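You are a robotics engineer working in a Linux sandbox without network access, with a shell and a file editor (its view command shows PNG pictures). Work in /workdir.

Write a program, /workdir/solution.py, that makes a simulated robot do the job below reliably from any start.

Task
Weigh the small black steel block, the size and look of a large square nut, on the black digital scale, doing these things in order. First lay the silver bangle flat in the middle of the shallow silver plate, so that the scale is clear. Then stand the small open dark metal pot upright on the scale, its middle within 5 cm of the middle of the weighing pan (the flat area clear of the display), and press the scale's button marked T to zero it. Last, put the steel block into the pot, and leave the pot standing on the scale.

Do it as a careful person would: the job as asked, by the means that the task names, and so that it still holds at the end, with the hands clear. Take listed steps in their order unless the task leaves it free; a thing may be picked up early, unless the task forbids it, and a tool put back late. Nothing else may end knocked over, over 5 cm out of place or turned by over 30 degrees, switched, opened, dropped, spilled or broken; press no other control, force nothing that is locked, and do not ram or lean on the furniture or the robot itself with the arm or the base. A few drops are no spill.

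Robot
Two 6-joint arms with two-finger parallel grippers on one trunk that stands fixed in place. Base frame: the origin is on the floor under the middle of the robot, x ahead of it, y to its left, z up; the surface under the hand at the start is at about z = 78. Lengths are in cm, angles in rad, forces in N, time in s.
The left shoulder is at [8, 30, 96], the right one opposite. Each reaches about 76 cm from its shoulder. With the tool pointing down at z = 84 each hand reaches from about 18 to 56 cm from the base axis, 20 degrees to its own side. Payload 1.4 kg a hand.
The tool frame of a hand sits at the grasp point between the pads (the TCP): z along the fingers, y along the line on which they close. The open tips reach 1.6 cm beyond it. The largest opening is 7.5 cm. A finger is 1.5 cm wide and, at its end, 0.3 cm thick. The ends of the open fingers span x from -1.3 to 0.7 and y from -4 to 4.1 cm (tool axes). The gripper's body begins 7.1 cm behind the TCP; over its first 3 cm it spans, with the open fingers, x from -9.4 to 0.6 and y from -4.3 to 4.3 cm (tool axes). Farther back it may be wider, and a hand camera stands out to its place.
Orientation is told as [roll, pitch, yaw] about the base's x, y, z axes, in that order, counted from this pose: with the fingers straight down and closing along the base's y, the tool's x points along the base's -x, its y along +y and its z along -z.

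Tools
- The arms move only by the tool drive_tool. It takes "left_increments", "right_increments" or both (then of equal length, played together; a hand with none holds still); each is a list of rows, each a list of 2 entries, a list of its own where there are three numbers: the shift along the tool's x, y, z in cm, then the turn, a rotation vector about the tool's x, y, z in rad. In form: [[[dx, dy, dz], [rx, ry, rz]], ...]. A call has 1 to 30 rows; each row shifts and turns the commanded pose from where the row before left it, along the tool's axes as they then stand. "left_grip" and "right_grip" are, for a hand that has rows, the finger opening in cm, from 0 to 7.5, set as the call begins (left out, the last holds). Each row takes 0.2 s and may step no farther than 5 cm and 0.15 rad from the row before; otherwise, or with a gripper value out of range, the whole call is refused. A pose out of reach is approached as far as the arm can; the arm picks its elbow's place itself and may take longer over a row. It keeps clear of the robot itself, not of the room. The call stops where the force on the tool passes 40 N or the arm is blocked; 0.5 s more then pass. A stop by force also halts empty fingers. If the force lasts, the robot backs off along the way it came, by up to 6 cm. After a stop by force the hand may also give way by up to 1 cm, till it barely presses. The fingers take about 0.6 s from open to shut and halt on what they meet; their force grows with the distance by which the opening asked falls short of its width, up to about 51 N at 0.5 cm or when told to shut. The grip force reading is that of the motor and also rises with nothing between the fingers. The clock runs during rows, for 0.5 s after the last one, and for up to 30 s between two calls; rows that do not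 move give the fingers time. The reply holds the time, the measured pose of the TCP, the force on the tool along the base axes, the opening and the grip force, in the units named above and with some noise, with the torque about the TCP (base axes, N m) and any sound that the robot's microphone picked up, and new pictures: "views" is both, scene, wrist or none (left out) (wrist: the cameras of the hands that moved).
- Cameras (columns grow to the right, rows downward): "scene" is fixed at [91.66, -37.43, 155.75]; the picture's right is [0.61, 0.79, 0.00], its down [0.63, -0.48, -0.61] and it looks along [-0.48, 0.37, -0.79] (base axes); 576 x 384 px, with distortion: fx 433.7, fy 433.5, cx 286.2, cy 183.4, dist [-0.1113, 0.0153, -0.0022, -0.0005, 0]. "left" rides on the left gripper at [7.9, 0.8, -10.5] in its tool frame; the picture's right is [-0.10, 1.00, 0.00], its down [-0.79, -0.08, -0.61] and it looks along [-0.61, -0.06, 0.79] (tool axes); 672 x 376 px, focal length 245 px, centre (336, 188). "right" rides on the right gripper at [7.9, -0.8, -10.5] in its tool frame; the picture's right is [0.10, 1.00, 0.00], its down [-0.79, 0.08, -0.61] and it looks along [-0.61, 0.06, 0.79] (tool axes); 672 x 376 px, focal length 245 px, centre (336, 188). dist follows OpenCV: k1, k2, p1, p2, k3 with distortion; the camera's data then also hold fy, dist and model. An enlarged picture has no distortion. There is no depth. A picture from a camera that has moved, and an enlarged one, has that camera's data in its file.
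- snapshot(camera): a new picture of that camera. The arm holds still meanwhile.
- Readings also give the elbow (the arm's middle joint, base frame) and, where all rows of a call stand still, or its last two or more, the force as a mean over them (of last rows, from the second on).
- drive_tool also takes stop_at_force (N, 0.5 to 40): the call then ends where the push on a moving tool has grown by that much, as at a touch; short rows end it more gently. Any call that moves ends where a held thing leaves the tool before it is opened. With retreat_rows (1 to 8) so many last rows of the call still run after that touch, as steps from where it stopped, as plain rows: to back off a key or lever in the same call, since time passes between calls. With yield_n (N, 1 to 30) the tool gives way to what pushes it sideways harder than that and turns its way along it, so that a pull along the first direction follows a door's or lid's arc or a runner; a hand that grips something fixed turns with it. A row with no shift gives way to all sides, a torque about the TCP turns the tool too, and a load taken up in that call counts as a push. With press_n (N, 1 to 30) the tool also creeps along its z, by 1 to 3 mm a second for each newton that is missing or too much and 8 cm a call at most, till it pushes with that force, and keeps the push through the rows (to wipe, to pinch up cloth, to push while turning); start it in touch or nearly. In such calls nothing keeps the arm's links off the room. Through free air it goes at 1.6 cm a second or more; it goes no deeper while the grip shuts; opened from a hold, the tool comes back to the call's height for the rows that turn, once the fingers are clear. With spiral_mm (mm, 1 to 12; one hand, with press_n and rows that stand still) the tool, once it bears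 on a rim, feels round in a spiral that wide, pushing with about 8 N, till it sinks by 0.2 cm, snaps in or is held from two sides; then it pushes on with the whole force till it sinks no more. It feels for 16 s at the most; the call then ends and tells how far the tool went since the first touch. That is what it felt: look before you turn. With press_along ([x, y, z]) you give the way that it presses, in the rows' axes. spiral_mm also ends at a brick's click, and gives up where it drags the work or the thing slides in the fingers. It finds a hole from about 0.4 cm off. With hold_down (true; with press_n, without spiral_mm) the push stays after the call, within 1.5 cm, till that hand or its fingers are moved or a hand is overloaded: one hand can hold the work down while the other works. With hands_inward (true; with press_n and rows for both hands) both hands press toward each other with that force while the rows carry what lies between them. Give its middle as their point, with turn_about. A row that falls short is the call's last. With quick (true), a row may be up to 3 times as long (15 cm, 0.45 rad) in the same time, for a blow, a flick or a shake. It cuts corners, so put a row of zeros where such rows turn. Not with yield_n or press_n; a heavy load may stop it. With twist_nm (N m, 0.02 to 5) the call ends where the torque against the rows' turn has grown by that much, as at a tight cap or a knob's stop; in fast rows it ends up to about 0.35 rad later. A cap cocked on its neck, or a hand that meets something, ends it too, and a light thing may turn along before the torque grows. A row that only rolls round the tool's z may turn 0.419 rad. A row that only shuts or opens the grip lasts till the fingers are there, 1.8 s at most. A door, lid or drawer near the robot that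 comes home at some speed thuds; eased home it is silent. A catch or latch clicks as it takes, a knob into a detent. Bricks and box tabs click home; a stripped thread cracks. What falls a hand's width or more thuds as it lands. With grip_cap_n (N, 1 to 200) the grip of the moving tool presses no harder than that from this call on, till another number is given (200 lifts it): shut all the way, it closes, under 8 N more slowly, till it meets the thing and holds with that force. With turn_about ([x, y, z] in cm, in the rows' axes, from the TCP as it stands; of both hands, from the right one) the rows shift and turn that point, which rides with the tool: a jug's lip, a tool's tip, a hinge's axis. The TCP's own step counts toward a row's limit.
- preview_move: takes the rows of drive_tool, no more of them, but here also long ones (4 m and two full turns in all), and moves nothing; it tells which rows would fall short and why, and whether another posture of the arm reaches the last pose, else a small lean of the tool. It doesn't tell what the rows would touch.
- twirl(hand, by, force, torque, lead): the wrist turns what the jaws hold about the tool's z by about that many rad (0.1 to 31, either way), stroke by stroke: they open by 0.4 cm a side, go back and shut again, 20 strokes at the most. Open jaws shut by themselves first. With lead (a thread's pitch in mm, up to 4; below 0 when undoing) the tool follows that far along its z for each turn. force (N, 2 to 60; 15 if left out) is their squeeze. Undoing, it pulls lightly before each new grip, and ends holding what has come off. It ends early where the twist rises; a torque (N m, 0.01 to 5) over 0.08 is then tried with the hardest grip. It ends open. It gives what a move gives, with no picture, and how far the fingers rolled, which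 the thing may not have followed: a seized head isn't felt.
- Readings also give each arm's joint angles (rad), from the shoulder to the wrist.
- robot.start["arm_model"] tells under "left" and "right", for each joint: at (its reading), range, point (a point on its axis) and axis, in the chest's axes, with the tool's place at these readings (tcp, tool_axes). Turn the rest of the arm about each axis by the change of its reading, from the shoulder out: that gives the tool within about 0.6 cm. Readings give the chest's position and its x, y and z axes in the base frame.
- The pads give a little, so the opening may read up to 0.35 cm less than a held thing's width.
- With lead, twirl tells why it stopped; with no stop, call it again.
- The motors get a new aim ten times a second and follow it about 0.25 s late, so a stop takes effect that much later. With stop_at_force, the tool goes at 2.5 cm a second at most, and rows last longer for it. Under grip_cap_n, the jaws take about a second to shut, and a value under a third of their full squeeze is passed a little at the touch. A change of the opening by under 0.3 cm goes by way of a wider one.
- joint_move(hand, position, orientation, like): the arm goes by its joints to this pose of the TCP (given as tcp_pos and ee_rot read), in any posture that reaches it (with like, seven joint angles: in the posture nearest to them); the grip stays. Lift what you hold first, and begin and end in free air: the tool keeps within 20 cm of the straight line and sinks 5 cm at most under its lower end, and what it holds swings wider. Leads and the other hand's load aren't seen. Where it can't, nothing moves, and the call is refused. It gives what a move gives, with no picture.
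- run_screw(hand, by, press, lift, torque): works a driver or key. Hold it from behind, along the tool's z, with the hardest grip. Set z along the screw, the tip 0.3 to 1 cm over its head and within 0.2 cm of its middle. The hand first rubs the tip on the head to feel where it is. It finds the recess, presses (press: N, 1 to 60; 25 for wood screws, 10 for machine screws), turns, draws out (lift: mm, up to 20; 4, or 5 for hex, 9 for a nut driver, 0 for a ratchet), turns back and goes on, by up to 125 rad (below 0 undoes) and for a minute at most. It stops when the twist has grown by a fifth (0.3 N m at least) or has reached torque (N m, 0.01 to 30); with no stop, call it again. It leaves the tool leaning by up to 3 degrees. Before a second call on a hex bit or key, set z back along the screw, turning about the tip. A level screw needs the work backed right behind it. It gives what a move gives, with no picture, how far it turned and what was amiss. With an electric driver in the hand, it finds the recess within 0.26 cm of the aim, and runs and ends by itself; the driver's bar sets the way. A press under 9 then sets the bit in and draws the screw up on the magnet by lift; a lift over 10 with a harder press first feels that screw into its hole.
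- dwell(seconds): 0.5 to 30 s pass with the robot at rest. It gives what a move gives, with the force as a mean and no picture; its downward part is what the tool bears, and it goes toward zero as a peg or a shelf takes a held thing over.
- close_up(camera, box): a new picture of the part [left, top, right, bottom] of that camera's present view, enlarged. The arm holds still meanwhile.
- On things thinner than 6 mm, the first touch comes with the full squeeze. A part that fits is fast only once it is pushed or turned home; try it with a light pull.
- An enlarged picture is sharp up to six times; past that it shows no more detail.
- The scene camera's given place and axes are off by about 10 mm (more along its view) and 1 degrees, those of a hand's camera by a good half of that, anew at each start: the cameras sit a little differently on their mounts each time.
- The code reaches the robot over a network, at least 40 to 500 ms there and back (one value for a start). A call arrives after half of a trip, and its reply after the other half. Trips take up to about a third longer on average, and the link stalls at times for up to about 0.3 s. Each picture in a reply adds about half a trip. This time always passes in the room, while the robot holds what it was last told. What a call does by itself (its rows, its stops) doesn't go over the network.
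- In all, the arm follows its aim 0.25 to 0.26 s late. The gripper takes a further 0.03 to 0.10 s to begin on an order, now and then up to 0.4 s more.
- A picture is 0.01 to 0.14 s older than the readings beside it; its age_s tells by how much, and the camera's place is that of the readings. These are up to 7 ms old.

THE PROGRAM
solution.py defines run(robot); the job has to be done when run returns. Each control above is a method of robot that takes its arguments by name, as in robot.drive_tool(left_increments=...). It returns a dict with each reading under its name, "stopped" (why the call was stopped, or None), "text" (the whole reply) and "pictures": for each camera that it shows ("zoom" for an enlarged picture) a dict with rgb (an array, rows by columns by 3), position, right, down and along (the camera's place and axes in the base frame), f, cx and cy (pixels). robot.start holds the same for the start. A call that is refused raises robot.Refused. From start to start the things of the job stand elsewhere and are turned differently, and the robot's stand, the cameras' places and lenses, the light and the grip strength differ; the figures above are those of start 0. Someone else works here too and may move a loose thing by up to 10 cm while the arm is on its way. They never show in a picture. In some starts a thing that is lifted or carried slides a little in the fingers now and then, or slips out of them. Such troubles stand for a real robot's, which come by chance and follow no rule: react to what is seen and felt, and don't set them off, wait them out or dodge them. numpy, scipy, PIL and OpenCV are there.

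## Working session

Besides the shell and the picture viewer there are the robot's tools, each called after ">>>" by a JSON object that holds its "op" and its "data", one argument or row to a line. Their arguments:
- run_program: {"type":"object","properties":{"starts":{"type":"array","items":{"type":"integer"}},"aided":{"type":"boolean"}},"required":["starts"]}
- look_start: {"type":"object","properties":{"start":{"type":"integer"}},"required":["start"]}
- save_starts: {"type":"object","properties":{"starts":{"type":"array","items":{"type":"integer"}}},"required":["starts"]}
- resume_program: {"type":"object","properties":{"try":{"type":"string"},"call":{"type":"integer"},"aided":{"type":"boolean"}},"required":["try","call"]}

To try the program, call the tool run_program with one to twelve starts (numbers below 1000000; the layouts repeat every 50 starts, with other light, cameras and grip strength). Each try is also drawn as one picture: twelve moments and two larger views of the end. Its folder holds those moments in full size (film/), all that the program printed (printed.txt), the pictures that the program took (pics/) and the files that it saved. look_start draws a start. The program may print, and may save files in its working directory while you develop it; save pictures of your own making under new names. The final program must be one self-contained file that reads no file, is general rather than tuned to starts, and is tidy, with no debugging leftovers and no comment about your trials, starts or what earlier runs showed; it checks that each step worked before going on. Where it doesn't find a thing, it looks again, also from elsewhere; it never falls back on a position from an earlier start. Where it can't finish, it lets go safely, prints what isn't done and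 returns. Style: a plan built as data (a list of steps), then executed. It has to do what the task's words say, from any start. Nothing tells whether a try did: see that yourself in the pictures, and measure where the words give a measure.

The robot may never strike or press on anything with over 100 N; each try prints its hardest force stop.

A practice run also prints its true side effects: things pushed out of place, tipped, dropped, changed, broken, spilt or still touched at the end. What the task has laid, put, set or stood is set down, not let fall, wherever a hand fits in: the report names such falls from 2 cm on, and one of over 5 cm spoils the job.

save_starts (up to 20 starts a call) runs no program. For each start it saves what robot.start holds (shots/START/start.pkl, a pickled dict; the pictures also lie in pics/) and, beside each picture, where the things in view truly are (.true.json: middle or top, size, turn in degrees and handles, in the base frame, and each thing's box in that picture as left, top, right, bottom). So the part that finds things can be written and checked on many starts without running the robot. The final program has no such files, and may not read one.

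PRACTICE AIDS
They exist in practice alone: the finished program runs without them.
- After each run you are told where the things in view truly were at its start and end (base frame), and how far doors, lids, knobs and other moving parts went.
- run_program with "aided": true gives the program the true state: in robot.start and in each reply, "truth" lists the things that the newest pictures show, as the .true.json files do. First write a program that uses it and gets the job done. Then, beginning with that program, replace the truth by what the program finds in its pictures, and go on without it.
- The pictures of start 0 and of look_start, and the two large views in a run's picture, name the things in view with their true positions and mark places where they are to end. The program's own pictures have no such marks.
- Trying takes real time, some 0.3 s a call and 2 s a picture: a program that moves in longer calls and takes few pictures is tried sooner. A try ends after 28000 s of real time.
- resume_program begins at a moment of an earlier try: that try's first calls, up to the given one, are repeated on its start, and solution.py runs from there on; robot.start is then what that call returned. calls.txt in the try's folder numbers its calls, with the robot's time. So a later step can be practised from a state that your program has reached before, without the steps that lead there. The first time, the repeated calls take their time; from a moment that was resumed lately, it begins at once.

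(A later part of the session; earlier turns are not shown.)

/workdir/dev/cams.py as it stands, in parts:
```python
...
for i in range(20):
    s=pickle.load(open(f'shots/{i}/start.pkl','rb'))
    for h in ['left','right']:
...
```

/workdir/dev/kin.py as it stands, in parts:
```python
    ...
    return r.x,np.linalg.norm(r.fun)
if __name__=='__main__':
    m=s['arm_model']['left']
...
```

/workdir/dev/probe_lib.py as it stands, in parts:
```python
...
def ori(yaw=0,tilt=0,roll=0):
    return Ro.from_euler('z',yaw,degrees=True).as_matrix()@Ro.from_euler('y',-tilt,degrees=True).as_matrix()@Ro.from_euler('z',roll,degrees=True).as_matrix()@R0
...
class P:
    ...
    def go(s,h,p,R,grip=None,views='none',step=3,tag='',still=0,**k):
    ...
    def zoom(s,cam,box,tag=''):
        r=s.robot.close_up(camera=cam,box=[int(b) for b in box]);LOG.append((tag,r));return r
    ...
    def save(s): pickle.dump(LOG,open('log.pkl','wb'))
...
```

```bash
cd /workdir; python3 -c "
import pickle
L=pickle.load(open('runs/002_start0/log.pkl','rb'))
for e in L:
    if e[0] in('d','e','f'): print(e[0],[l for l in e[1]['text'].split('\n') if not l.startswith('left') and not l.startswith('chest')], [k for k in e[1] if not k.startswith('left')])
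"; tail -12 runs/002_start0/calls.txt | cut -c1-300
python3 -c "
from PIL import Image
d='runs/002_start0/pics/'
W=Image.new('RGB',(576*2,384*2))
for j in range(4): W.paste(Image.open(d+f'00{j+1}_zoom.png'),(576*(j%2),384*(j//2)))
W.save('dev/w.png')
W=Image.new('RGB',(672*2,376*4))
for j,n in enumerate(['013_right','035_right','036_right','037_right','040_right','041_left','043_zoom','044_left']): W.paste(Image.open(d+n+'.png'),(672*(j%2),376*(j//2)))
W.save('dev/w2.png')
"
```

```text
d ['time_s: 26.2', 'right_tcp_pos: [47.99, -7.14, 85.33]', 'right_ee_rot: [-0.335, -0.007, 2.051]', 'right_force: [1.0, -0.3, -0.7]', 'right_torque: [0.05, 0.07, 0.05]', 'right_grip_width: 7.5', 'right_grip_force: 0.0', 'right_joint angles: [0.602, 0.602, 0.0, 1.604, 0.602, 1.604, -1.452]', 'right_elbow: [20.21, -20.46, 117.74]', "right joints allow a turn about the tool's z of: [3.665, -0.524]"] ['stopped', 'text', 'time_s', 'right_tcp_pos', 'right_ee_rot', 'right_force', 'right_torque', 'right_grip_width', 'right_grip_force', 'right_joint angles', 'right_elbow', "right joints allow a turn about the tool's z of", 'chest position', 'chest axes', 'truth', 'pictures']
e ['time_s: 29.7', 'right_tcp_pos: [47.31, -7.29, 85.38]', 'right_ee_rot: [-0.014, 0.012, 0.558]', 'right_force: [2.1, 1.6, 0.0]', 'right_torque: [-0.1, 0.02, 0.03]', 'right_grip_width: 2.02', 'right_grip_force: 0.0', 'right_joint angles: [0.513, 1.278, 0.0, 0.304, 1.571, 1.585, -0.045]', 'right_elbow: [29.76, -16.53, 103.48]', 'right hand out of reach, approached as far as the arm can: row 14 (row 14: joint 4 at its end (1 is at the shoulder); short by 0.3 cm and 0.052 rad)', "right joints allow a turn about the tool's z of: [2.094, -2.094]"] ['stopped', 'text', 'time_s', 'right_tcp_pos', 'right_ee_rot', 'right_force', 'right_torque',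 'right_grip_width', 'right_grip_force', 'right_joint angles', 'right_elbow', 'right hand out of reach, approached as far as the arm can', "right joints allow a turn about the tool's z of", 'chest position', 'chest axes', 'truth', 'pictures']
f ['time_s: 31.7', 'right_tcp_pos: [37.68, -12.84, 84.61]', 'right_ee_rot: [-0.012, -0.019, 0.553]', 'right_force: [-5.8, -4.0, -0.2]', 'right_mean force: [-3.13, -1.97, -0.55]', 'right_torque: [0.04, -0.08, 0.04]', 'right_grip_width: 0.0', 'right_grip_force: 37.6', 'right_joint angles: [0.508, 0.581, 0.0, 1.607, 0.93, 1.583, -0.045]', 'right_elbow: [20.39, -21.67, 118.25]', "right joints allow a turn about the tool's z of: [2.094, -2.094]"] ['stopped', 'text', 'time_s', 'right_tcp_pos', 'right_ee_rot', 'right_force', 'right_mean force', 'right_torque', 'right_grip_width', 'right_grip_force', 'right_joint angles', 'right_elbow', "right joints allow a turn about the tool's z of", 'chest position', 'chest axes', 'truth', 'pictures']
28 21.2 s drive_tool
29 22.1 s drive_tool
30 22.8 s drive_tool
31 26.2 s drive_tool
32 29.7 s drive_tool
33 31.7 s drive_tool
34 33.3 s drive_tool
35 35.3 s drive_tool
36 37.5 s drive_tool
37 37.6 s close_up
38 39.5 s drive_tool
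39 39.7 s preview_move
```

View /workdir/dev/w.png

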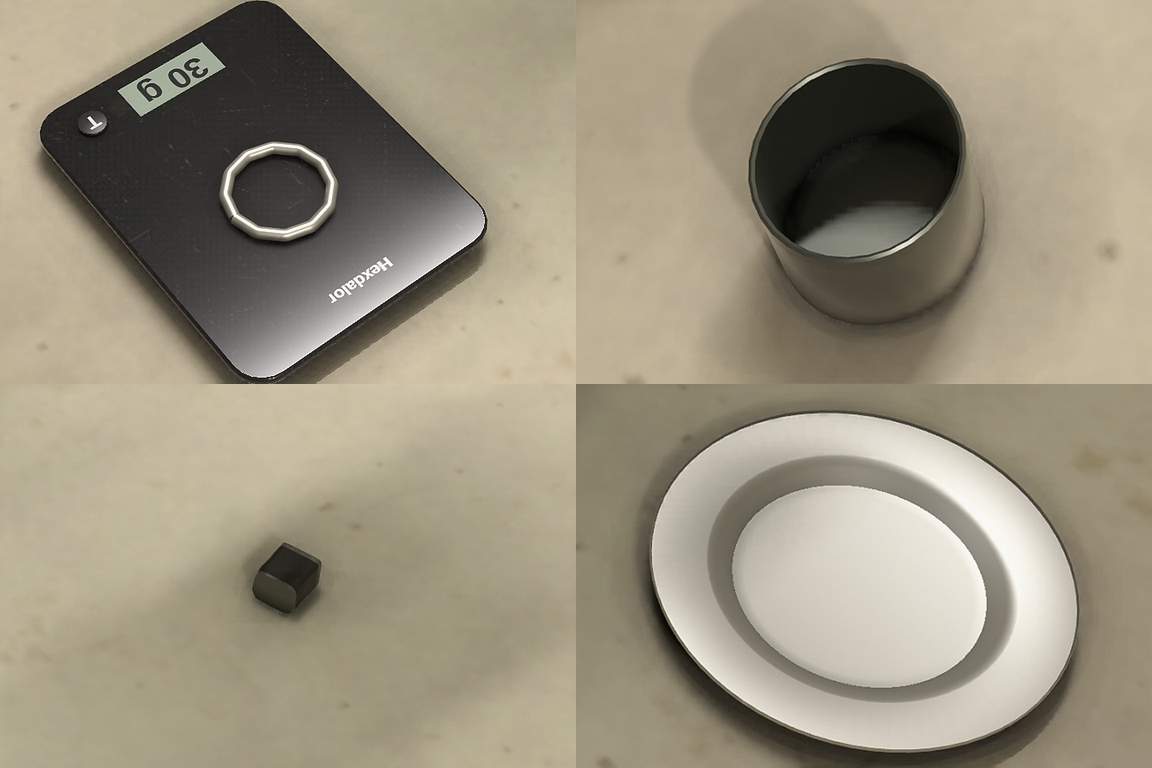

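View /workdir/dev/w2.png

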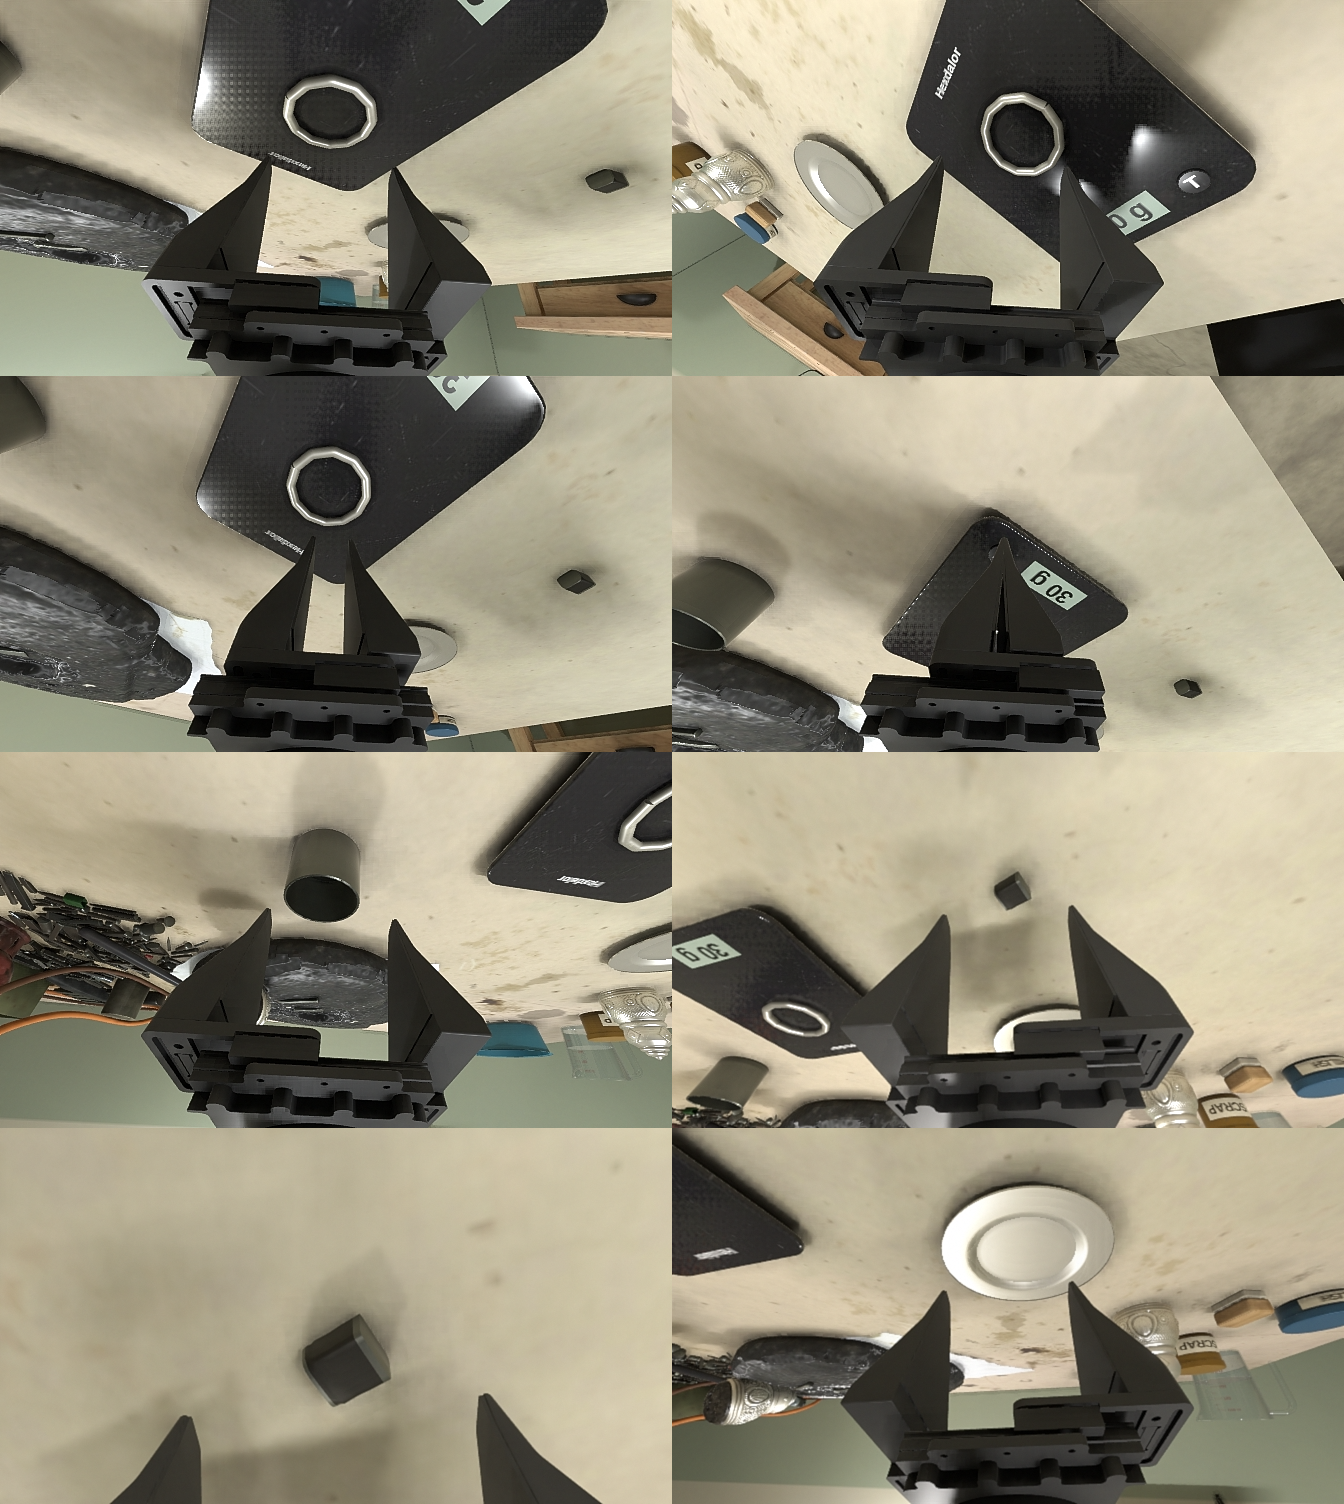

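```bash
cd /workdir
cat > dev/v.py <<'E'
import numpy as np, cv2, pickle
from scipy.spatial.transform import Rotation as Ro
np.set_printoptions(precision=2,suppress=True,linewidth=200)
def proj(p,P):
    P=np.asarray(P,float);d=P-p['position']
    z=d@p['along'];x=d@p['right']/z;y=d@p['down']/z
    if 'dist' in p:
        k1,k2,p1,p2,k3=p['dist'];r2=x*x+y*y;g=1+k1*r2+k2*r2**2+k3*r2**3
        x,y=x*g+2*p1*x*y+p2*(r2+2*x*x),y*g+p1*(r2+2*y*y)+2*p2*x*y
    return np.stack([p['f']*x+p['cx'],p.get('fy',p['f'])*y+p['cy']],-1)
def rect(p,c,half,res,z):
    g=np.arange(-half,half,res)
    Y,X=np.meshgrid(c[1]-g,c[0]-g)
    uv=proj(p,np.stack([X,Y,np.full_like(X,z)],-1)).astype(np.float32)
    return cv2.remap(p['rgb'],uv[...,0],uv[...,1],cv2.INTER_CUBIC)
E
python3 -c "
import sys;sys.path.insert(0,'dev')
from v import *
L=pickle.load(open('runs/002_start0/log.pkl','rb'))
a=rect(L[1][1]['pictures']['zoom'],(47,-6.6),15,0.04,79.8)
b=rect(L[4][1]['pictures']['zoom'],(64.3,19.6),15,0.04,79.6)
o=np.hstack([a,b])
for i in range(0,750,25):
    o[i,::3]=(255,0,0) if i%125==0 else (0,90,255)
for i in range(0,1500,25):
    o[::3,i]=(255,0,0) if i%125==0 else (0,90,255)
cv2.imwrite('dev/w.png',o[...,::-1])
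"
```

```text
(no output)
```

View /workdir/dev/w.png

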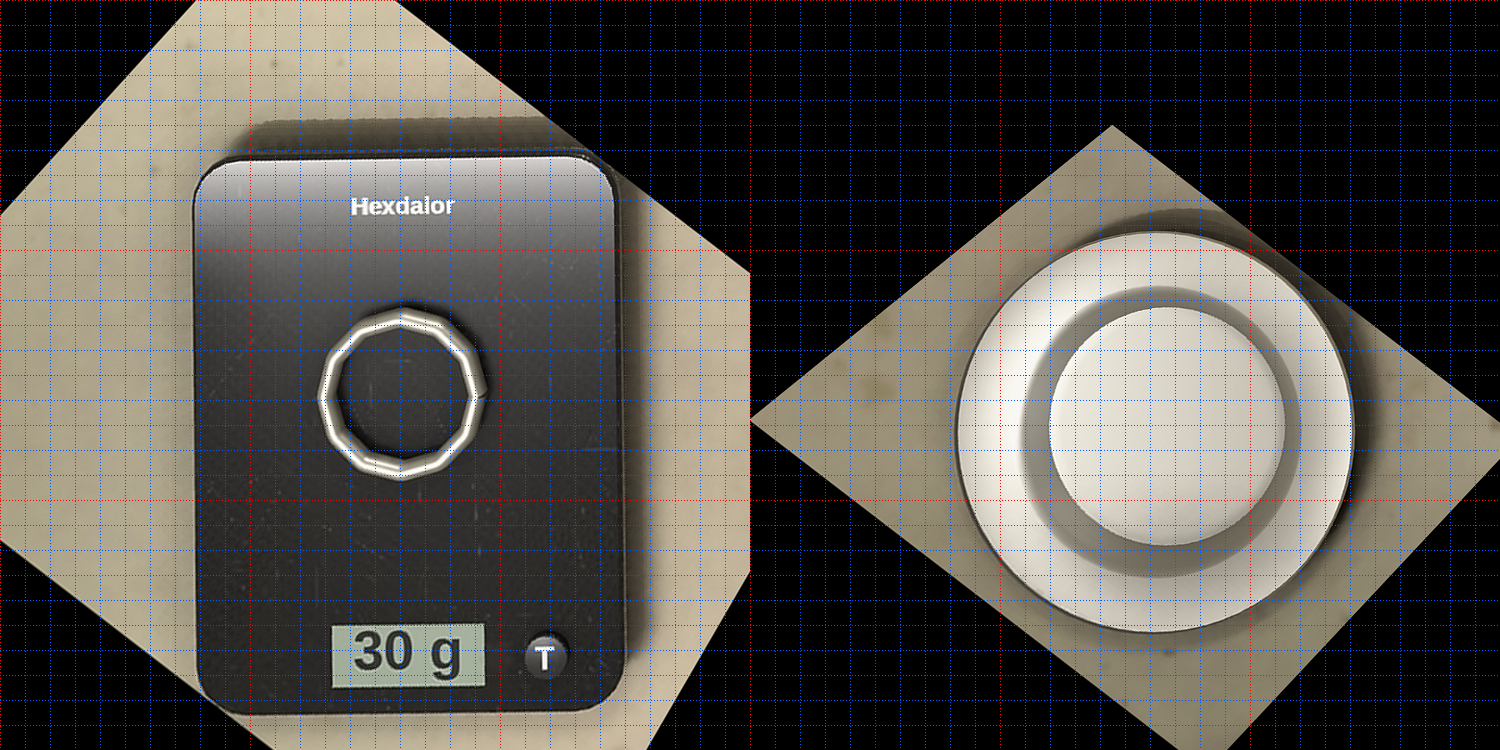

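```bash
cd /workdir; cat > dev/pnp.py <<'E'
import sys,json;sys.path.insert(0,'dev')
from v import *
from scipy.optimize import least_squares
from scipy import ndimage as ni
R0=np.diag([-1,1,-1.])
def scale_pts(cam):
    P=[];N=[];S=[]
    for ax,h,w in((0,11,6.5),(1,8.5,9)):
        for s in(-1,1):
            n=np.zeros(3);n[ax]=s
            for t in np.linspace(-w,w,20):
                p=np.zeros(3);p[ax]=s*h;p[1-ax]=t;p[2]=79.75
                if (cam-p)@n<0: P.append(p);N.append(n);S.append(1)
    for a in np.linspace(0,2*np.pi,24,endpoint=False)+.13:
        n=np.array([np.cos(a),np.sin(a),0]);p=np.array([9*np.sign(n[0]),6.5*np.sign(n[1]),79.75])+2*n
        if (cam-p)@n<0: P.append(p);N.append(n);S.append(1)
    for ax,h,w in((0,1.22,2.7),(1,3.03,1.0)):
        for s in(-1,1):
            n=np.zeros(3);n[ax]=s
            for t in np.linspace(-w,w,8):
                p=np.zeros(3);p[ax]=s*h;p[1-ax]=t;p[2]=79.82;p[0]-=8.6
                P.append(p);N.append(n);S.append(-1)
    for a in np.linspace(0,2*np.pi,12,endpoint=False)+np.pi/12:
        n=np.array([np.cos(a),np.sin(a),0]);t=np.array([-n[1],n[0],0]);p=np.array([1.8,0,80.17])+3.0*n
        v=cam-p;m=np.cross(t,v);m/=np.linalg.norm(m);m*=np.sign(m@n)
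        for s in(-1,1):
            P.append(p+s*.4*m);N.append(s*m);S.append(-1)
    return np.array(P),np.array(N),np.array(S)
def fitcam(p,tcp,c):
    g=np.log(p['rgb'].mean(2)+25).astype(np.float32)
    P,N,S=scale_pts(p['position']-[c[0],c[1],0]);P=P+[c[0],c[1],0]
    T=np.cross(N,[0,0,1.]);T/=np.linalg.norm(T,axis=1)[:,None]
    def tr(x,P): return (P-tcp)@Ro.from_rotvec(x[3:]).as_matrix().T+tcp+x[:3]
    def geo(x):
        u=proj(p,tr(x,P));t=proj(p,tr(x,P+.01*T))-u;n=np.c_[t[:,1],-t[:,0]];n/=np.linalg.norm(n,axis=1)[:,None]
        n*=np.sign(((proj(p,tr(x,P+.01*N))-u)*n).sum(1))[:,None];return u,n
    gb=cv2.GaussianBlur(g,(0,0),3);gx=cv2.Sobel(gb,-1,1,0)/8;gy=cv2.Sobel(gb,-1,0,1)/8
    rng=np.random.default_rng(0);C=[]
    for k in range(1500):
        x=np.r_[rng.normal(0,.5,3),rng.normal(0,.05,3)];u,n=geo(x)
        s=S*(ni.map_coordinates(gx,u.T[::-1],order=0)*n[:,0]+ni.map_coordinates(gy,u.T[::-1],order=0)*n[:,1])
        C.append((np.minimum(s,.1).sum(),x))
    C.sort(key=lambda a:-a[0]);out=[]
    gs=cv2.GaussianBlur(g,(0,0),.7)
    for _,x in C[:5]:
      for w in(12,8,5,3,2,2):
        u,n=geo(x);d=np.arange(-w,w+.01,.25)
        q=u[:,None]+n[:,None]*d[:,None]
        ok=(u[:,0]>w)&(u[:,0]<671-w)&(u[:,1]>w)&(u[:,1]<375-w)
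        pr=ni.map_coordinates(np.exp(gs),[q[...,1],q[...,0]],order=1);gr=np.gradient(pr,axis=1)*4*S[:,None]
        k=gr.argmax(1);st=gr.max(1);ok&=(st>8)&(k>0)&(k<len(d)-1)
        e=u+n*d[k][:,None]
        if ok.sum()<10:break
        r=least_squares(lambda x:np.r_[((proj(p,tr(x,P))-e)*n).sum(1)[ok],x[:3]*.1,x[3:]],x,loss='cauchy',f_scale=max(.5,w/5));x=r.x
      else: out.append(((abs(r.fun[:-6])<.8).sum(),len(P),x,proj(p,tr(x,P))))
    return max(out,key=lambda a:a[0]) if out else None
def report(tag,r,h,c):
    p=r['pictures'][h];tcp=np.array(r[h+'_tcp_pos']);o=fitcam(p,tcp,c)
    if o is None: print(tag,h,'none');return
    n,m,x,u=o;Q=Ro.from_rotvec(x[3:])
    R=Ro.from_euler('xyz',r[h+'_ee_rot']).as_matrix()@R0
    dp=-Q.inv().apply(x[:3])
    print(tag,h[0],n,m,'true-read tcp',dp,'rot',-np.degrees(x[3:]),'tool: ',R.T@dp,R.T@-np.degrees(x[3:]),'q',np.array(r[h+'_joint angles'])[[0,1,3,4,5,6]])
if __name__=='__main__':
    L=pickle.load(open('runs/002_start0/log.pkl','rb'))
    for e in L:
        for h in('left','right'):
            if h in e[1].get('pictures',{}): report(e[0],e[1],h,(47,-6.6))
    for i in range(20):
        s=pickle.load(open(f'shots/{i}/start.pkl','rb'))
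        c=[t for t in json.load(open(f'shots/{i}/pics/000_scene.true.json'))['things'] if t['name']=='scale'][0]['centre']
        for h in('left','right'):report(i,s,h,c)
E
time python3 dev/pnp.py 2>&1 | cut -c1-170
```

```text
start l 97 110 true-read tcp [-0.3   0.43  1.26] rot [-0.84 -2.75  2.63] tool:  [ 0.3   0.44 -1.26] [ 0.82 -2.74 -2.64] q [ 0.01  0.08  1.56  1.5   1.58 -0.01]
start r 76 111 true-read tcp [-1.06  0.51  1.3 ] rot [-0.32 -2.8   0.17] tool:  [ 1.07  0.51 -1.29] [ 0.32 -2.8  -0.17] q [0.4  0.05 1.6  1.51 1.57 0.4 ]
a r 100 133 true-read tcp [-0.99  0.58  1.06] rot [-0.2  -2.79  0.07] tool:  [ 1.    0.58 -1.05] [ 0.21 -2.79 -0.08] q [0.49 0.4  1.46 1.29 1.57 0.49]
b r 108 160 true-read tcp [-1.12  0.3   0.99] rot [-0.01 -2.73 -0.05] tool:  [ 0.78  0.66 -1.13] [ 0.92 -2.57 -0.11] q [0.5  0.73 1.13 1.12 1.59 0.16]
c r 81 160 true-read tcp [-1.34  0.23  0.93] rot [ 0.01 -2.88 -0.16] tool:  [ 0.68  0.83 -1.25] [ 1.3  -2.55 -0.32] q [0.5  0.72 1.33 0.72 1.58 0.02]
d r 86 140 true-read tcp [-0.59 -0.51  1.22] rot [ 1.17 -2.78 -0.15] tool:  [ 0.17  0.31 -1.4 ] [3.01 0.27 0.04] q [ 0.6   0.6   1.6   0.6   1.6  -1.45]
e r 77 160 true-read tcp [0.52 1.28 3.05] rot [ 2.78 -7.49  0.37] tool:  [-1.08  0.77 -3.07] [ 1.62 -7.83 -0.24] q [ 0.51  1.28  0.3   1.57  1.58 -0.04]
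f r 44 113 true-read tcp [-2.56 -0.65  1.15] rot [-3.49  3.43 -1.51] tool:  [ 2.5   0.78 -1.21] [1.19 4.77 1.43] q [ 0.51  0.58  1.61  0.93  1.58 -0.04]
pot r 33 133 true-read tcp [-0.77  0.47  0.64] rot [-0.56 -1.87  0.13] tool:  [ 0.47  0.5  -0.87] [ 0.57 -1.84 -0.36] q [ 0.02  0.7   1.22  0.85  1.56 -0.03]
block l 71 111 true-read tcp [-0.29  0.32  1.11] rot [-1.04 -2.4   2.94] tool:  [ 0.37  0.24 -1.11] [ 0.42 -2.58 -2.94] q [0.26 0.61 1.58 0.95 1.57 0.01]
plate l 25 132 true-read tcp [-0.86 -0.58  0.  ] rot [-3.44 -9.51  0.75] tool:  [ 0.67 -0.72 -0.31] [ 1.21 -9.97 -1.35] q [0.2  0.83 1.09 0.79 1.58 0.02]
0 l 97 110 true-read tcp [-0.3   0.43  1.26] rot [-0.84 -2.75  2.63] tool:  [ 0.3   0.44 -1.26] [ 0.82 -2.74 -2.64] q [ 0.01  0.08  1.56  1.5   1.58 -0.01]
0 r 76 111 true-read tcp [-1.06  0.51  1.3 ] rot [-0.32 -2.8   0.17] tool:  [ 1.07  0.51 -1.29] [ 0.32 -2.8  -0.17] q [0.4  0.05 1.6  1.51 1.57 0.4 ]
1 l 74 110 true-read tcp [-0.21  0.04 -0.69] rot [1.4  1.15 1.45] tool:  [0.21 0.04 0.69] [-1.4   1.16 -1.44] q [0.72 0.22 1.4  1.52 1.57 0.72]
1 r 48 110 true-read tcp [-0.41 -0.2   0.3 ] rot [ 1.39 -2.08 -3.16] tool:  [ 0.41 -0.2  -0.31] [-1.32 -2.09  3.18] q [0.46 0.15 1.47 1.51 1.58 0.46]
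2 l 88 112 true-read tcp [-0.14 -0.16 -0.08] rot [-0.37 -0.54  1.72] tool:  [ 0.14 -0.16  0.08] [ 0.37 -0.56 -1.71] q [0.73 0.24 1.38 1.53 1.56 0.73]
2 r 95 112 true-read tcp [-1.    0.67  0.87] rot [ 1.29 -3.48 -2.24] tool:  [ 1.01  0.67 -0.86] [-1.31 -3.48  2.22] q [0.45 0.12 1.52 1.52 1.56 0.44]
3 l 56 110 true-read tcp [0.12 1.15 0.02] rot [ 1.35 -1.56  2.95] tool:  [-0.12  1.15 -0.02] [-1.36 -1.54 -2.96] q [-0.    0.08  1.55  1.5   1.58 -0.01]
3 r 81 111 true-read tcp [ 0.93 -0.54 -0.4 ] rot [-1.8  -0.56 -2.87] tool:  [-0.93 -0.54  0.4 ] [ 1.79 -0.59  2.87] q [ 0.07 -0.04  1.68  1.5   1.56  0.07]
4 l 99 110 true-read tcp [0.18 0.7  0.02] rot [ 0.32 -0.18 -1.79] tool:  [-0.18  0.7  -0.01] [-0.32 -0.19  1.79] q [-0.    0.08  1.57  1.5   1.58 -0.  ]
4 r 73 111 true-read tcp [ 0.01 -0.65  0.84] rot [-0.93  5.03  1.7 ] tool:  [-0.02 -0.64 -0.85] [ 0.91  5.04 -1.67] q [0.21 0.15 1.48 1.49 1.56 0.21]
5 l 95 133 true-read tcp [ 0.22  0.76 -0.11] rot [1.07 2.78 1.49] tool:  [-0.21  0.76  0.11] [-1.07  2.78 -1.48] q [0.46 0.13 1.5  1.51 1.58 0.45]
5 r 98 114 true-read tcp [-0.49 -0.31  0.07] rot [-1.2  -0.93  1.47] tool:  [ 0.5  -0.31 -0.07] [ 1.21 -0.91 -1.48] q [0.7  0.17 1.46 1.51 1.56 0.7 ]
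6 l 92 111 true-read tcp [-0.54  1.64 -0.05] rot [ 0.63 -1.79  3.57] tool:  [0.56 1.63 0.05] [-0.65 -1.77 -3.57] q [ 0.01  0.08  1.56  1.5   1.57 -0.01]
6 r 104 130 true-read tcp [-0.47  0.17  0.89] rot [-1.28 -3.36  3.18] tool:  [ 0.47  0.18 -0.88] [ 1.29 -3.33 -3.2 ] q [0.68 0.11 1.53 1.5  1.56 0.67]
7 l 86 112 true-read tcp [-0.51  0.8   0.12] rot [1.23 0.07 0.74] tool:  [ 0.51  0.8  -0.13] [-1.23  0.06 -0.74] q [0.44 0.11 1.53 1.5  1.56 0.44]
7 r 78 111 true-read tcp [ 0.58  0.36 -0.04] rot [-1.06 -1.98  1.97] tool:  [-0.58  0.36  0.05] [ 1.05 -1.98 -1.97] q [0.71 0.18 1.45 1.51 1.58 0.7 ]
8 l 96 110 true-read tcp [ 1.18  0.52 -0.44] rot [ 0.67  0.34 -2.89] tool:  [-1.18  0.53  0.45] [-0.66  0.33  2.89] q [ 0.01  0.08  1.56  1.5   1.58 -0.  ]
8 r 74 111 true-read tcp [-0.26 -0.06  0.04] rot [ 0.73 -0.04 -3.83] tool:  [ 0.26 -0.06 -0.04] [-0.73 -0.06  3.83] q [0.13 0.04 1.6  1.5  1.56 0.13]
9 l 97 110 true-read tcp [-0.61  0.29 -0.95] rot [0.39 0.89 1.23] tool:  [0.62 0.28 0.95] [-0.39  0.9  -1.22] q [ 0.    0.08  1.56  1.5   1.58 -0.01]
9 r 73 110 true-read tcp [0.12 0.14 1.87] rot [-0.88  0.65  0.63] tool:  [-0.13  0.15 -1.86] [ 0.88  0.66 -0.63] q [0.41 0.06 1.58 1.5  1.57 0.41]
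10 l 91 110 true-read tcp [ 0.32  0.46 -0.54] rot [0.65 1.59 0.83] tool:  [-0.31  0.46  0.55] [-0.63  1.6  -0.81] q [ 0.01  0.08  1.56  1.5   1.58 -0.  ]
10 r 106 132 true-read tcp [-0.37 -1.06  0.14] rot [-1.73  2.61  2.47] tool:  [ 0.36 -1.06 -0.15] [ 1.72  2.64 -2.45] q [0.41 0.07 1.57 1.49 1.56 0.41]
11 l 29 110 true-read tcp [-1.35 -2.93 -0.8 ] rot [ 4.85 -0.07 -1.05] tool:  [ 1.36 -2.93  0.78] [-4.84 -0.07  1.09] q [0.46 0.15 1.48 1.51 1.58 0.46]
11 r 64 111 true-read tcp [-0.8   0.66  0.51] rot [ 2.08 -2.05 -2.31] tool:  [ 0.8   0.66 -0.51] [-2.08 -2.07  2.29] q [0.67 0.1  1.54 1.5  1.56 0.67]
12 l 87 112 true-read tcp [0.58 0.44 0.42] rot [ 2.98  1.6  -1.43] tool:  [-0.59  0.44 -0.41] [-2.97  1.61  1.46] q [0.43 0.08 1.55 1.5  1.58 0.42]
12 r 93 113 true-read tcp [ 0.13 -1.01 -1.04] rot [-0.07  2.87 -1.42] tool:  [-0.12 -1.02  1.03] [0.06 2.86 1.44] q [0.69 0.13 1.5  1.5  1.56 0.68]
13 l 80 130 true-read tcp [ 0.11 -0.04  0.15] rot [ 0.97 -0.17  3.58] tool:  [-0.11 -0.04 -0.15] [-0.97 -0.2  -3.58] q [-0.01  0.08  1.54  1.52  1.56 -0.01]
13 r 96 113 true-read tcp [-0.65  0.31  0.98] rot [-0.43 -1.22 -0.32] tool:  [ 0.63  0.31 -0.99] [ 0.44 -1.22  0.31] q [0.47 0.17 1.44 1.51 1.57 0.47]
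14 l 80 112 true-read tcp [ 0.19 -0.34 -0.08] rot [ 2.76 -3.06  0.81] tool:  [-0.19 -0.34  0.09] [-2.77 -3.05 -0.79] q [0.7  0.16 1.47 1.51 1.57 0.69]
14 r 82 112 true-read tcp [ 0.2  -0.19  0.27] rot [-2.24 -0.25 -0.81] tool:  [-0.2  -0.18 -0.27] [ 2.24 -0.25  0.82] q [0.72 0.21 1.4  1.52 1.56 0.72]
15 l 64 111 true-read tcp [ 0.32  0.44 -0.36] rot [1.5  0.54 0.84] tool:  [-0.32  0.44  0.35] [-1.5   0.54 -0.85] q [0.69 0.14 1.49 1.51 1.56 0.69]
15 r 73 111 true-read tcp [-0.38 -0.28  0.36] rot [-0.64  1.59  1.33] tool:  [ 0.38 -0.28 -0.36] [ 0.63  1.6  -1.33] q [0.69 0.14 1.49 1.51 1.57 0.69]
16 l 45 111 true-read tcp [ 0.58  1.67 -0.29] rot [ 3.22  3.18 -1.7 ] tool:  [-0.57  1.68  0.26] [-3.18  3.24  1.67] q [0.71 0.19 1.43 1.5  1.56 0.71]
16 r 63 110 true-read tcp [-0.2   0.96 -0.25] rot [ 2.31 -4.49 -2.37] tool:  [0.19 0.96 0.26] [-2.31 -4.5   2.35] q [0.4  0.05 1.59 1.51 1.57 0.4 ]
17 l 96 110 true-read tcp [-0.27  0.81 -0.39] rot [-2.11 -0.5   1.12] tool:  [0.27 0.81 0.4 ] [ 2.11 -0.5  -1.13] q [-0.    0.08  1.56  1.5   1.58 -0.  ]
17 r 79 111 true-read tcp [-1.08 -0.44 -0.17] rot [-2.67  0.3  -0.27] tool:  [ 1.08 -0.44  0.16] [2.67 0.3  0.26] q [0.13 0.04 1.6  1.5  1.56 0.13]
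18 l 85 112 true-read tcp [-0.56  0.75  0.72] rot [0.2  0.35 2.61] tool:  [ 0.56  0.74 -0.72] [-0.2   0.32 -2.61] q [0.5  0.21 1.41 1.52 1.56 0.49]
18 r 73 112 true-read tcp [ 0.31 -0.79  1.  ] rot [-2.09  3.9  -0.42] tool:  [-0.32 -0.78 -1.  ] [2.1  3.89 0.43] q [0.7  0.15 1.47 1.5  1.57 0.7 ]
19 l 67 111 true-read tcp [-0.76 -0.1   0.32] rot [ 0.15 -3.1   0.81] tool:  [ 0.76 -0.1  -0.32] [-0.14 -3.1  -0.79] q [0.69 0.15 1.48 1.51 1.57 0.69]
19 r 75 111 true-read tcp [-0.01  0.09 -0.39] rot [ 0.28 -1.07 -0.6 ] tool:  [0.02 0.09 0.39] [-0.27 -1.08  0.6 ] q [0.49 0.2  1.42 1.52 1.57 0.49]
real	1m0.707s
user	0m59.889s
sys	0m0.858s
```

```bash
cd /workdir; cat dev/probe_lib.py > solution.py; cat >> solution.py <<'E'
def px(p,P):
    d=np.array(P)-p['position'];z=d@p['along']
    return np.array([p['f']*(d@p['right'])/z+p['cx'],p['f']*(d@p['down'])/z+p['cy']])
def run(robot):
    p=P(robot)
    sc=robot.start['pictures']['scene']
    p.go('left',[28,48,102],ori(30,0))
    p.go('right',[40,0,98],ori(45,45))
    for roll,g in((37.6,2.0),(-52.4,2.0),(-7,7.5)):
        R=ori(52,90,roll)
        p.go('right',[46.3,22,93],R,grip=g,still=3,views='wrist',tag='shape')
        u=px(sc,np.array([46.3,22,93])-5*R[:,2])
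        p.zoom('scene',[u[0]-66,u[1]-44,u[0]+66,u[1]+44],'shapezoom')
    p.go('right',[40,0,98],ori(45,45))
    p.go('right',[38,-30,88],ori(0,10),grip=2.5)
    p.go('right',[38,-30,82],ori(0,10),still=2)
    for z in np.arange(81.5,76.9,-.5): p.go('right',[38,-30,z],ori(0,10),still=2,tag='down')
    p.zoom('right',[236,100,436,212],'touch')
    for z in np.arange(77.5,81,.5): p.go('right',[38,-30,z],ori(0,10),still=2,tag='up')
    p.go('right',[38,-30,83],ori(0,10),still=2)
    r=p.go('right',[38,-30,77],ori(0,10),step=.5,stop_at_force=6,tag='sf');print(r['text'])
    p.go('right',[38,-30,77],ori(0,10),still=2,tag='after')
    p.go('right',[38,-30,81],ori(0,10),still=2,tag='up4')
    r=p.go('right',[38,-30,81],ori(0,10),still=8,press_n=3,tag='press');print(r['text'])
    p.go('right',[38,-30,85],ori(0,10),still=2,tag='up4')
    p.save()
E
```

```text
(no output)
```

>>> {"op": "run_program", "data": {
  "starts": [0],
  "aided": true
}}

```text
start 0: the program ran to its end; ended at 51 s after 35 calls; force stops 0; side effects: none; picture: runs/003_start0/film.png
truly, at the start (base frame, cm): silver bangle middle [48.8, -6.6, 80.1], turned -90.0 degrees; silver plate top [64.3, 19.6, 78.5], turned -101.0 degrees; punch pot middle [59.2, -29.6, 80.7], turned -70.0 degrees; scale pan top [48.8, -6.6, 79.8], turned -90.0 degrees; scale tare button middle [38.4, -12.1, 79.9], slid to -0.0 (shut 0.0, open 0.2); steel die block middle [41.1, 20.7, 78.8], turned 106.0 degrees; scale middle [47.0, -6.6, 78.9], turned -90.0 degrees; middle left upper drawer middle [42.7, -12.5, 63.7], slid to 0.0 (shut 0.0, open 34.0); silver offering plate middle [64.3, 19.6, 78.8], turned -101.0 degrees; far left upper drawer middle [42.7, 44.5, 63.7], slid to 0.0 (shut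 0.0, open 34.0)
truly, at the end (base frame, cm): silver bangle middle [48.8, -6.6, 80.1], turned -90.0 degrees; silver plate top [64.3, 19.6, 78.5], turned -101.0 degrees; punch pot middle [59.2, -29.6, 80.7], turned -70.0 degrees; scale pan top [48.8, -6.6, 79.8], turned -90.0 degrees; scale tare button middle [38.4, -12.1, 79.9], slid to -0.0 (shut 0.0, open 0.2); steel die block middle [41.1, 20.7, 78.8], turned 106.0 degrees; scale middle [47.0, -6.6, 78.9], turned -90.0 degrees; middle left upper drawer middle [42.7, -12.5, 63.7], slid to 0.0 (shut 0.0, open 34.0); middle left lower drawer middle [42.7, -12.5, 50.0], slid to 0.0 (shut 0.0, open 34.0); doming punch middle [75.0, -51.7, 78.5], turned -69.0 degrees
truly, parts that move: scale tare button slides from 0 (shut) to 2 (open) mm: -0 at the start, -0 to -0 on the way, -0 at the end; middle left upper drawer slides from 0 (shut) to 340 (open) mm: 0 at the start, 0 to 0 on the way, 0 at the end; far left upper drawer slides from 0 (shut) to 340 (open) mm: 0 at the start, 0 to 0 on the way, 0 at the end; middle left lower drawer slides from 0 (shut) to 340 (open) mm: 0 at the start, 0 to 0 on the way, 0 at the end
02] F [0.0, 0.6, -1.7] w 2.54 0.0 None
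sf right t 44.7 cmd [ 38 -30  77] err [0.13 0.06 2.49] rot [ 0.11 -0.6   0.02] F [2.4, 0.1, 0.5] w 2.54 0.1 stopped in row 10 (right hand): the force on the tool changed by as much as was asked; the commanded pose now lies on the row's line, as far along as the tool got
time_s: 44.7
left_tcp_pos: [27.63, 47.92, 101.99]
left_ee_rot: [0.014, -0.005, 0.528]
left_force: [0.6, -0.3, 0.4]
left_torque: [-0.01, -0.01, 0.02]
left_grip_width: 7.5
left_grip_force: 0.1
left_joint angles: [-0.663, 0.206, 0.0, 1.436, 1.491, 1.583, -0.134]
left_elbow: [11.69, 34.45, 121.65]
right_tcp_pos: [38.13, -29.94, 79.49]
right_ee_rot: [0.002, -0.185, 0.0]
right_force: [2.4, 0.1, 0.5]
right_torque: [0.06, 0.04, 0.01]
right_grip_width: 2.54
right_grip_force: 0.1
right_joint angles: [0.0, 0.419, 0.0, 2.091, 0.449, 1.569, 0.002]
right_elbow: [18.75, -30.09, 120.1]
right joints allow a turn about the tool's z of: [2.094, -2.094]
chest position: [0.0, 0.01, 95.98]
chest axes: [[1.0, 0.0, 0.0], [0.0, 1.0, 0.0], [0.0, 0.0, 1.0]]
stopped in row 10 (right hand): the force on the tool changed by as much as was asked; the commanded pose now lies on the row's line, as far along as the tool got
after right t 45.9 cmd [ 38 -30  77] err [0.12 0.11 2.49] rot [ 0.   -0.49  0.  ] F [0.7, -0.4, -0.4] w 2.54 0.0 None
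up4 right t 47.2 cmd [ 38 -30  81] err [-0.44  0.03  2.  ] rot [0.  0.6 0. ] F [-0.5, -0.3, -2.2] w 2.54 0.1 None
press right t 49.6 cmd [ 38 -30  81] err [ 0.5  -0.03  0.77] rot [ 0.11 -0.49  0.02] F [2.3, -0.6, 1.7] w 2.54 0.1 None
time_s: 49.6
left_tcp_pos: [27.63, 47.93, 101.99]
left_ee_rot: [0.014, -0.005, 0.528]
left_force: [0.6, 0.2, -0.7]
left_mean force: [0.13, 0.16, 0.09]
left_torque: [-0.02, -0.02, -0.01]
left_grip_width: 7.5
left_grip_force: 0.0
left_joint angles: [-0.665, 0.206, 0.0, 1.436, 1.491, 1.583, -0.134]
left_elbow: [11.69, 34.45, 121.65]
right_tcp_pos: [38.5, -30.03, 81.77]
right_ee_rot: [0.002, -0.183, 0.0]
right_force: [2.3, -0.6, 1.7]
right_mean force: [-1.71, 0.65, 1.63]
right_torque: [0.0, 0.05, 0.01]
right_grip_width: 2.54
right_grip_force: 0.1
right_joint angles: [-0.002, 0.377, 0.0, 2.04, 0.543, 1.569, -0.002]
right_elbow: [17.65, -29.98, 120.73]
right joints allow a turn about the tool's z of: [2.094, -2.094]
chest position: [0.0, 0.01, 95.98]
chest axes: [[1.0, 0.0, 0.0], [0.0, 1.0, 0.0], [0.0, 0.0, 1.0]]
up4 right t 51.0 cmd [ 38 -30  85] err [ 0.08 -0.03 -0.02] rot [0.11 0.6  0.02] F [1.1, 0.1, -1.9] w 2.54 0.2 None
```

```bash
cd /workdir; head -30 runs/003_start0/printed.txt | cut -c1-150; python3 -c "
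import sys;sys.path.insert(0,'dev')
from v import *
L=pickle.load(open('runs/003_start0/log.pkl','rb'))
R0=np.diag([-1,1,-1.])
ims=[]
for i,e in enumerate(L):
    if e[0]=='shapezoom':
        r=L[i-1][1];p=e[1]['pictures']['zoom'];R=Ro.from_euler('xyz',r['right_ee_rot']).as_matrix()@R0;t=np.array(r['right_tcp_pos'])
        print(R.T@p['along'])
        k=1 if len(ims)!=1 else 0
        g=np.arange(-11,9,.04);Z,A=np.meshgrid(np.arange(-15,5,.04),g)
        P=t+Z[...,None]*R[:,2]+A[...,None]*R[:,k]
        uv=proj(p,P).astype(np.float32);o=cv2.remap(p['rgb'],uv[...,0],uv[...,1],cv2.INTER_CUBIC)
        o=(255*(o/255.)**.55).astype(np.uint8)
        for j in range(0,500,25):
            o[j,::4]=(255,0,0) if j==275 else (0,90,255);o[::4,j]=(255,0,0) if j==375 else (0,90,255)
        ims.append(o)
cv2.imwrite('dev/w.png',np.hstack(ims)[...,::-1])
"
```

```text
 left t 2.0 cmd [ 28  48 102] err [-0.5  -0.19 -0.08] rot [0.7  0.28 0.31] F [-3.1, -3.2, -2.5] w 7.5 0.0 None
 right t 4.6 cmd [40  0 98] err [ 0.19 -0.06  0.59] rot [ 0.23 -0.46 -0.87] F [1.9, 0.2, 3.1] w 7.5 0.0 None
shape right t 7.5 cmd [46.3 22.  93. ] err [ 0.04 -0.21  0.33] rot [ 0.01  0.39 -0.51] F [-3.0, -5.4, 2.1] w 2.0 0.0 None
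shape right t 11.7 cmd [46.3 22.  93. ] err [-0.09  0.11  0.62] rot [ 0.12 -0.44 -0.39] F [-0.5, 0.0, 2.2] w 2.0 0.1 None
shape right t 14.4 cmd [46.3 22.  93. ] err [-0.02 -0.03 -0.9 ] rot [-0.22  0.49  0.23] F [2.8, 1.2, -1.8] w 7.49 0.0 None
 right t 16.7 cmd [40  0 98] err [-0.24  0.17 -0.85] rot [-0.62  0.62 -0.08] F [-2.2, -2.8, -2.9] w 7.49 0.1 None
 right t 19.5 cmd [ 38 -30  88] err [-0.25  0.05 -0.09] rot [-0.   -0.43 -0.11] F [-4.7, 0.5, -1.3] w 2.54 0.0 None
 right t 20.9 cmd [ 38 -30  82] err [0.31 0.06 0.55] rot [ 0.11 -0.71  0.14] F [0.7, 0.7, 0.6] w 2.54 0.1 None
down right t 22.0 cmd [ 38.  -30.   81.5] err [0.17 0.07 0.43] rot [ 0.11 -0.6   0.14] F [-0.9, 0.5, 2.1] w 2.54 0.1 None
down right t 23.2 cmd [ 38. -30.  81.] err [0.15 0.11 0.38] rot [ 0.11 -0.71  0.14] F [-0.9, 0.1, 1.3] w 2.54 0.0 None
down right t 24.4 cmd [ 38.  -30.   80.5] err [0.17 0.1  0.32] rot [ 0.11 -0.6   0.14] F [0.3, -0.3, 2.2] w 2.54 0.0 None
down right t 25.6 cmd [ 38. -30.  80.] err [0.3  0.1  0.41] rot [ 0.11 -0.71  0.14] F [0.5, -0.8, 2.0] w 2.54 0.1 None
down right t 26.7 cmd [ 38.  -30.   79.5] err [0.17 0.12 0.4 ] rot [ 0.11 -0.6   0.14] F [0.1, -0.4, 1.0] w 2.54 0.0 None
down right t 27.9 cmd [ 38. -30.  79.] err [0.13 0.05 0.53] rot [ 0.11 -0.6   0.02] F [-0.4, 0.0, 0.9] w 2.54 0.1 None
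down right t 29.1 cmd [ 38.  -30.   78.5] err [0.14 0.07 0.98] rot [ 0.11 -0.71  0.02] F [0.2, 0.5, 6.5] w 2.53 0.1 None
down right t 30.2 cmd [ 38. -30.  78.] err [0.15 0.1  1.47] rot [ 0.11 -0.71  0.14] F [-0.8, -0.4, 10.9] w 2.53 0.0 None
down right t 31.4 cmd [ 38.  -30.   77.5] err [0.15 0.08 1.96] rot [ 0.11 -0.71  0.02] F [-2.7, -0.3, 14.0] w 2.53 0.1 None
down right t 32.6 cmd [ 38. -30.  77.] err [0.15 0.09 2.44] rot [ 0.11 -0.6   0.02] F [-5.5, -0.9, 18.1] w 2.53 0.1 None
up right t 33.9 cmd [ 38.  -30.   77.5] err [0.15 0.05 1.96] rot [ 0.11 -0.71  0.02] F [-2.8, -0.1, 14.4] w 2.53 0.1 None
up right t 35.0 cmd [ 38. -30.  78.] err [0.16 0.05 1.47] rot [ 0.11 -0.6   0.02] F [-3.9, 0.2, 9.2] w 2.54 0.1 None
up right t 36.2 cmd [ 38.  -30.   78.5] err [0.16 0.06 0.99] rot [ 0.11 -0.6   0.02] F [-3.3, -0.2, 6.3] w 2.54 0.1 None
up right t 37.4 cmd [ 38. -30.  79.] err [0.15 0.03 0.5 ] rot [ 0.11 -0.6   0.02] F [-1.2, -0.3, 2.3] w 2.54 0.0 None
up right t 38.5 cmd [ 38.  -30.   79.5] err [0.13 0.05 0.01] rot [ 0.11 -0.6   0.02] F [0.3, -0.2, -0.9] w 2.54 0.2 None
up right t 39.7 cmd [ 38. -30.  80.] err [-0.45  0.05 -0.44] rot [0.11 0.83 0.02] F [-0.1, 0.1, -2.5] w 2.54 0.1 None
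up right t 40.9 cmd [ 38.  -30.   80.5] err [-0.4   0.06 -0.42] rot [0.11 0.72 0.02] F [-0.4, 0.2, -2.2] w 2.54 0.2 None
 right t 42.1 cmd [ 38 -30  83] err [-0.32  0.08 -0.27] rot [0.11 0.43 0.02] F [0.0, 0.6, -1.7] w 2.54 0.0 None
sf right t 44.7 cmd [ 38 -30  77] err [0.13 0.06 2.49] rot [ 0.11 -0.6   0.02] F [2.4, 0.1, 0.5] w 2.54 0.1 stopped in row 10 (right hand): the force 
time_s: 44.7
left_tcp_pos: [27.63, 47.92, 101.99]
left_ee_rot: [0.014, -0.005, 0.528]
[ 0.26  0.97 -0.01]
[ 0.97 -0.25 -0.01]
[0.86 0.51 0.  ]
```

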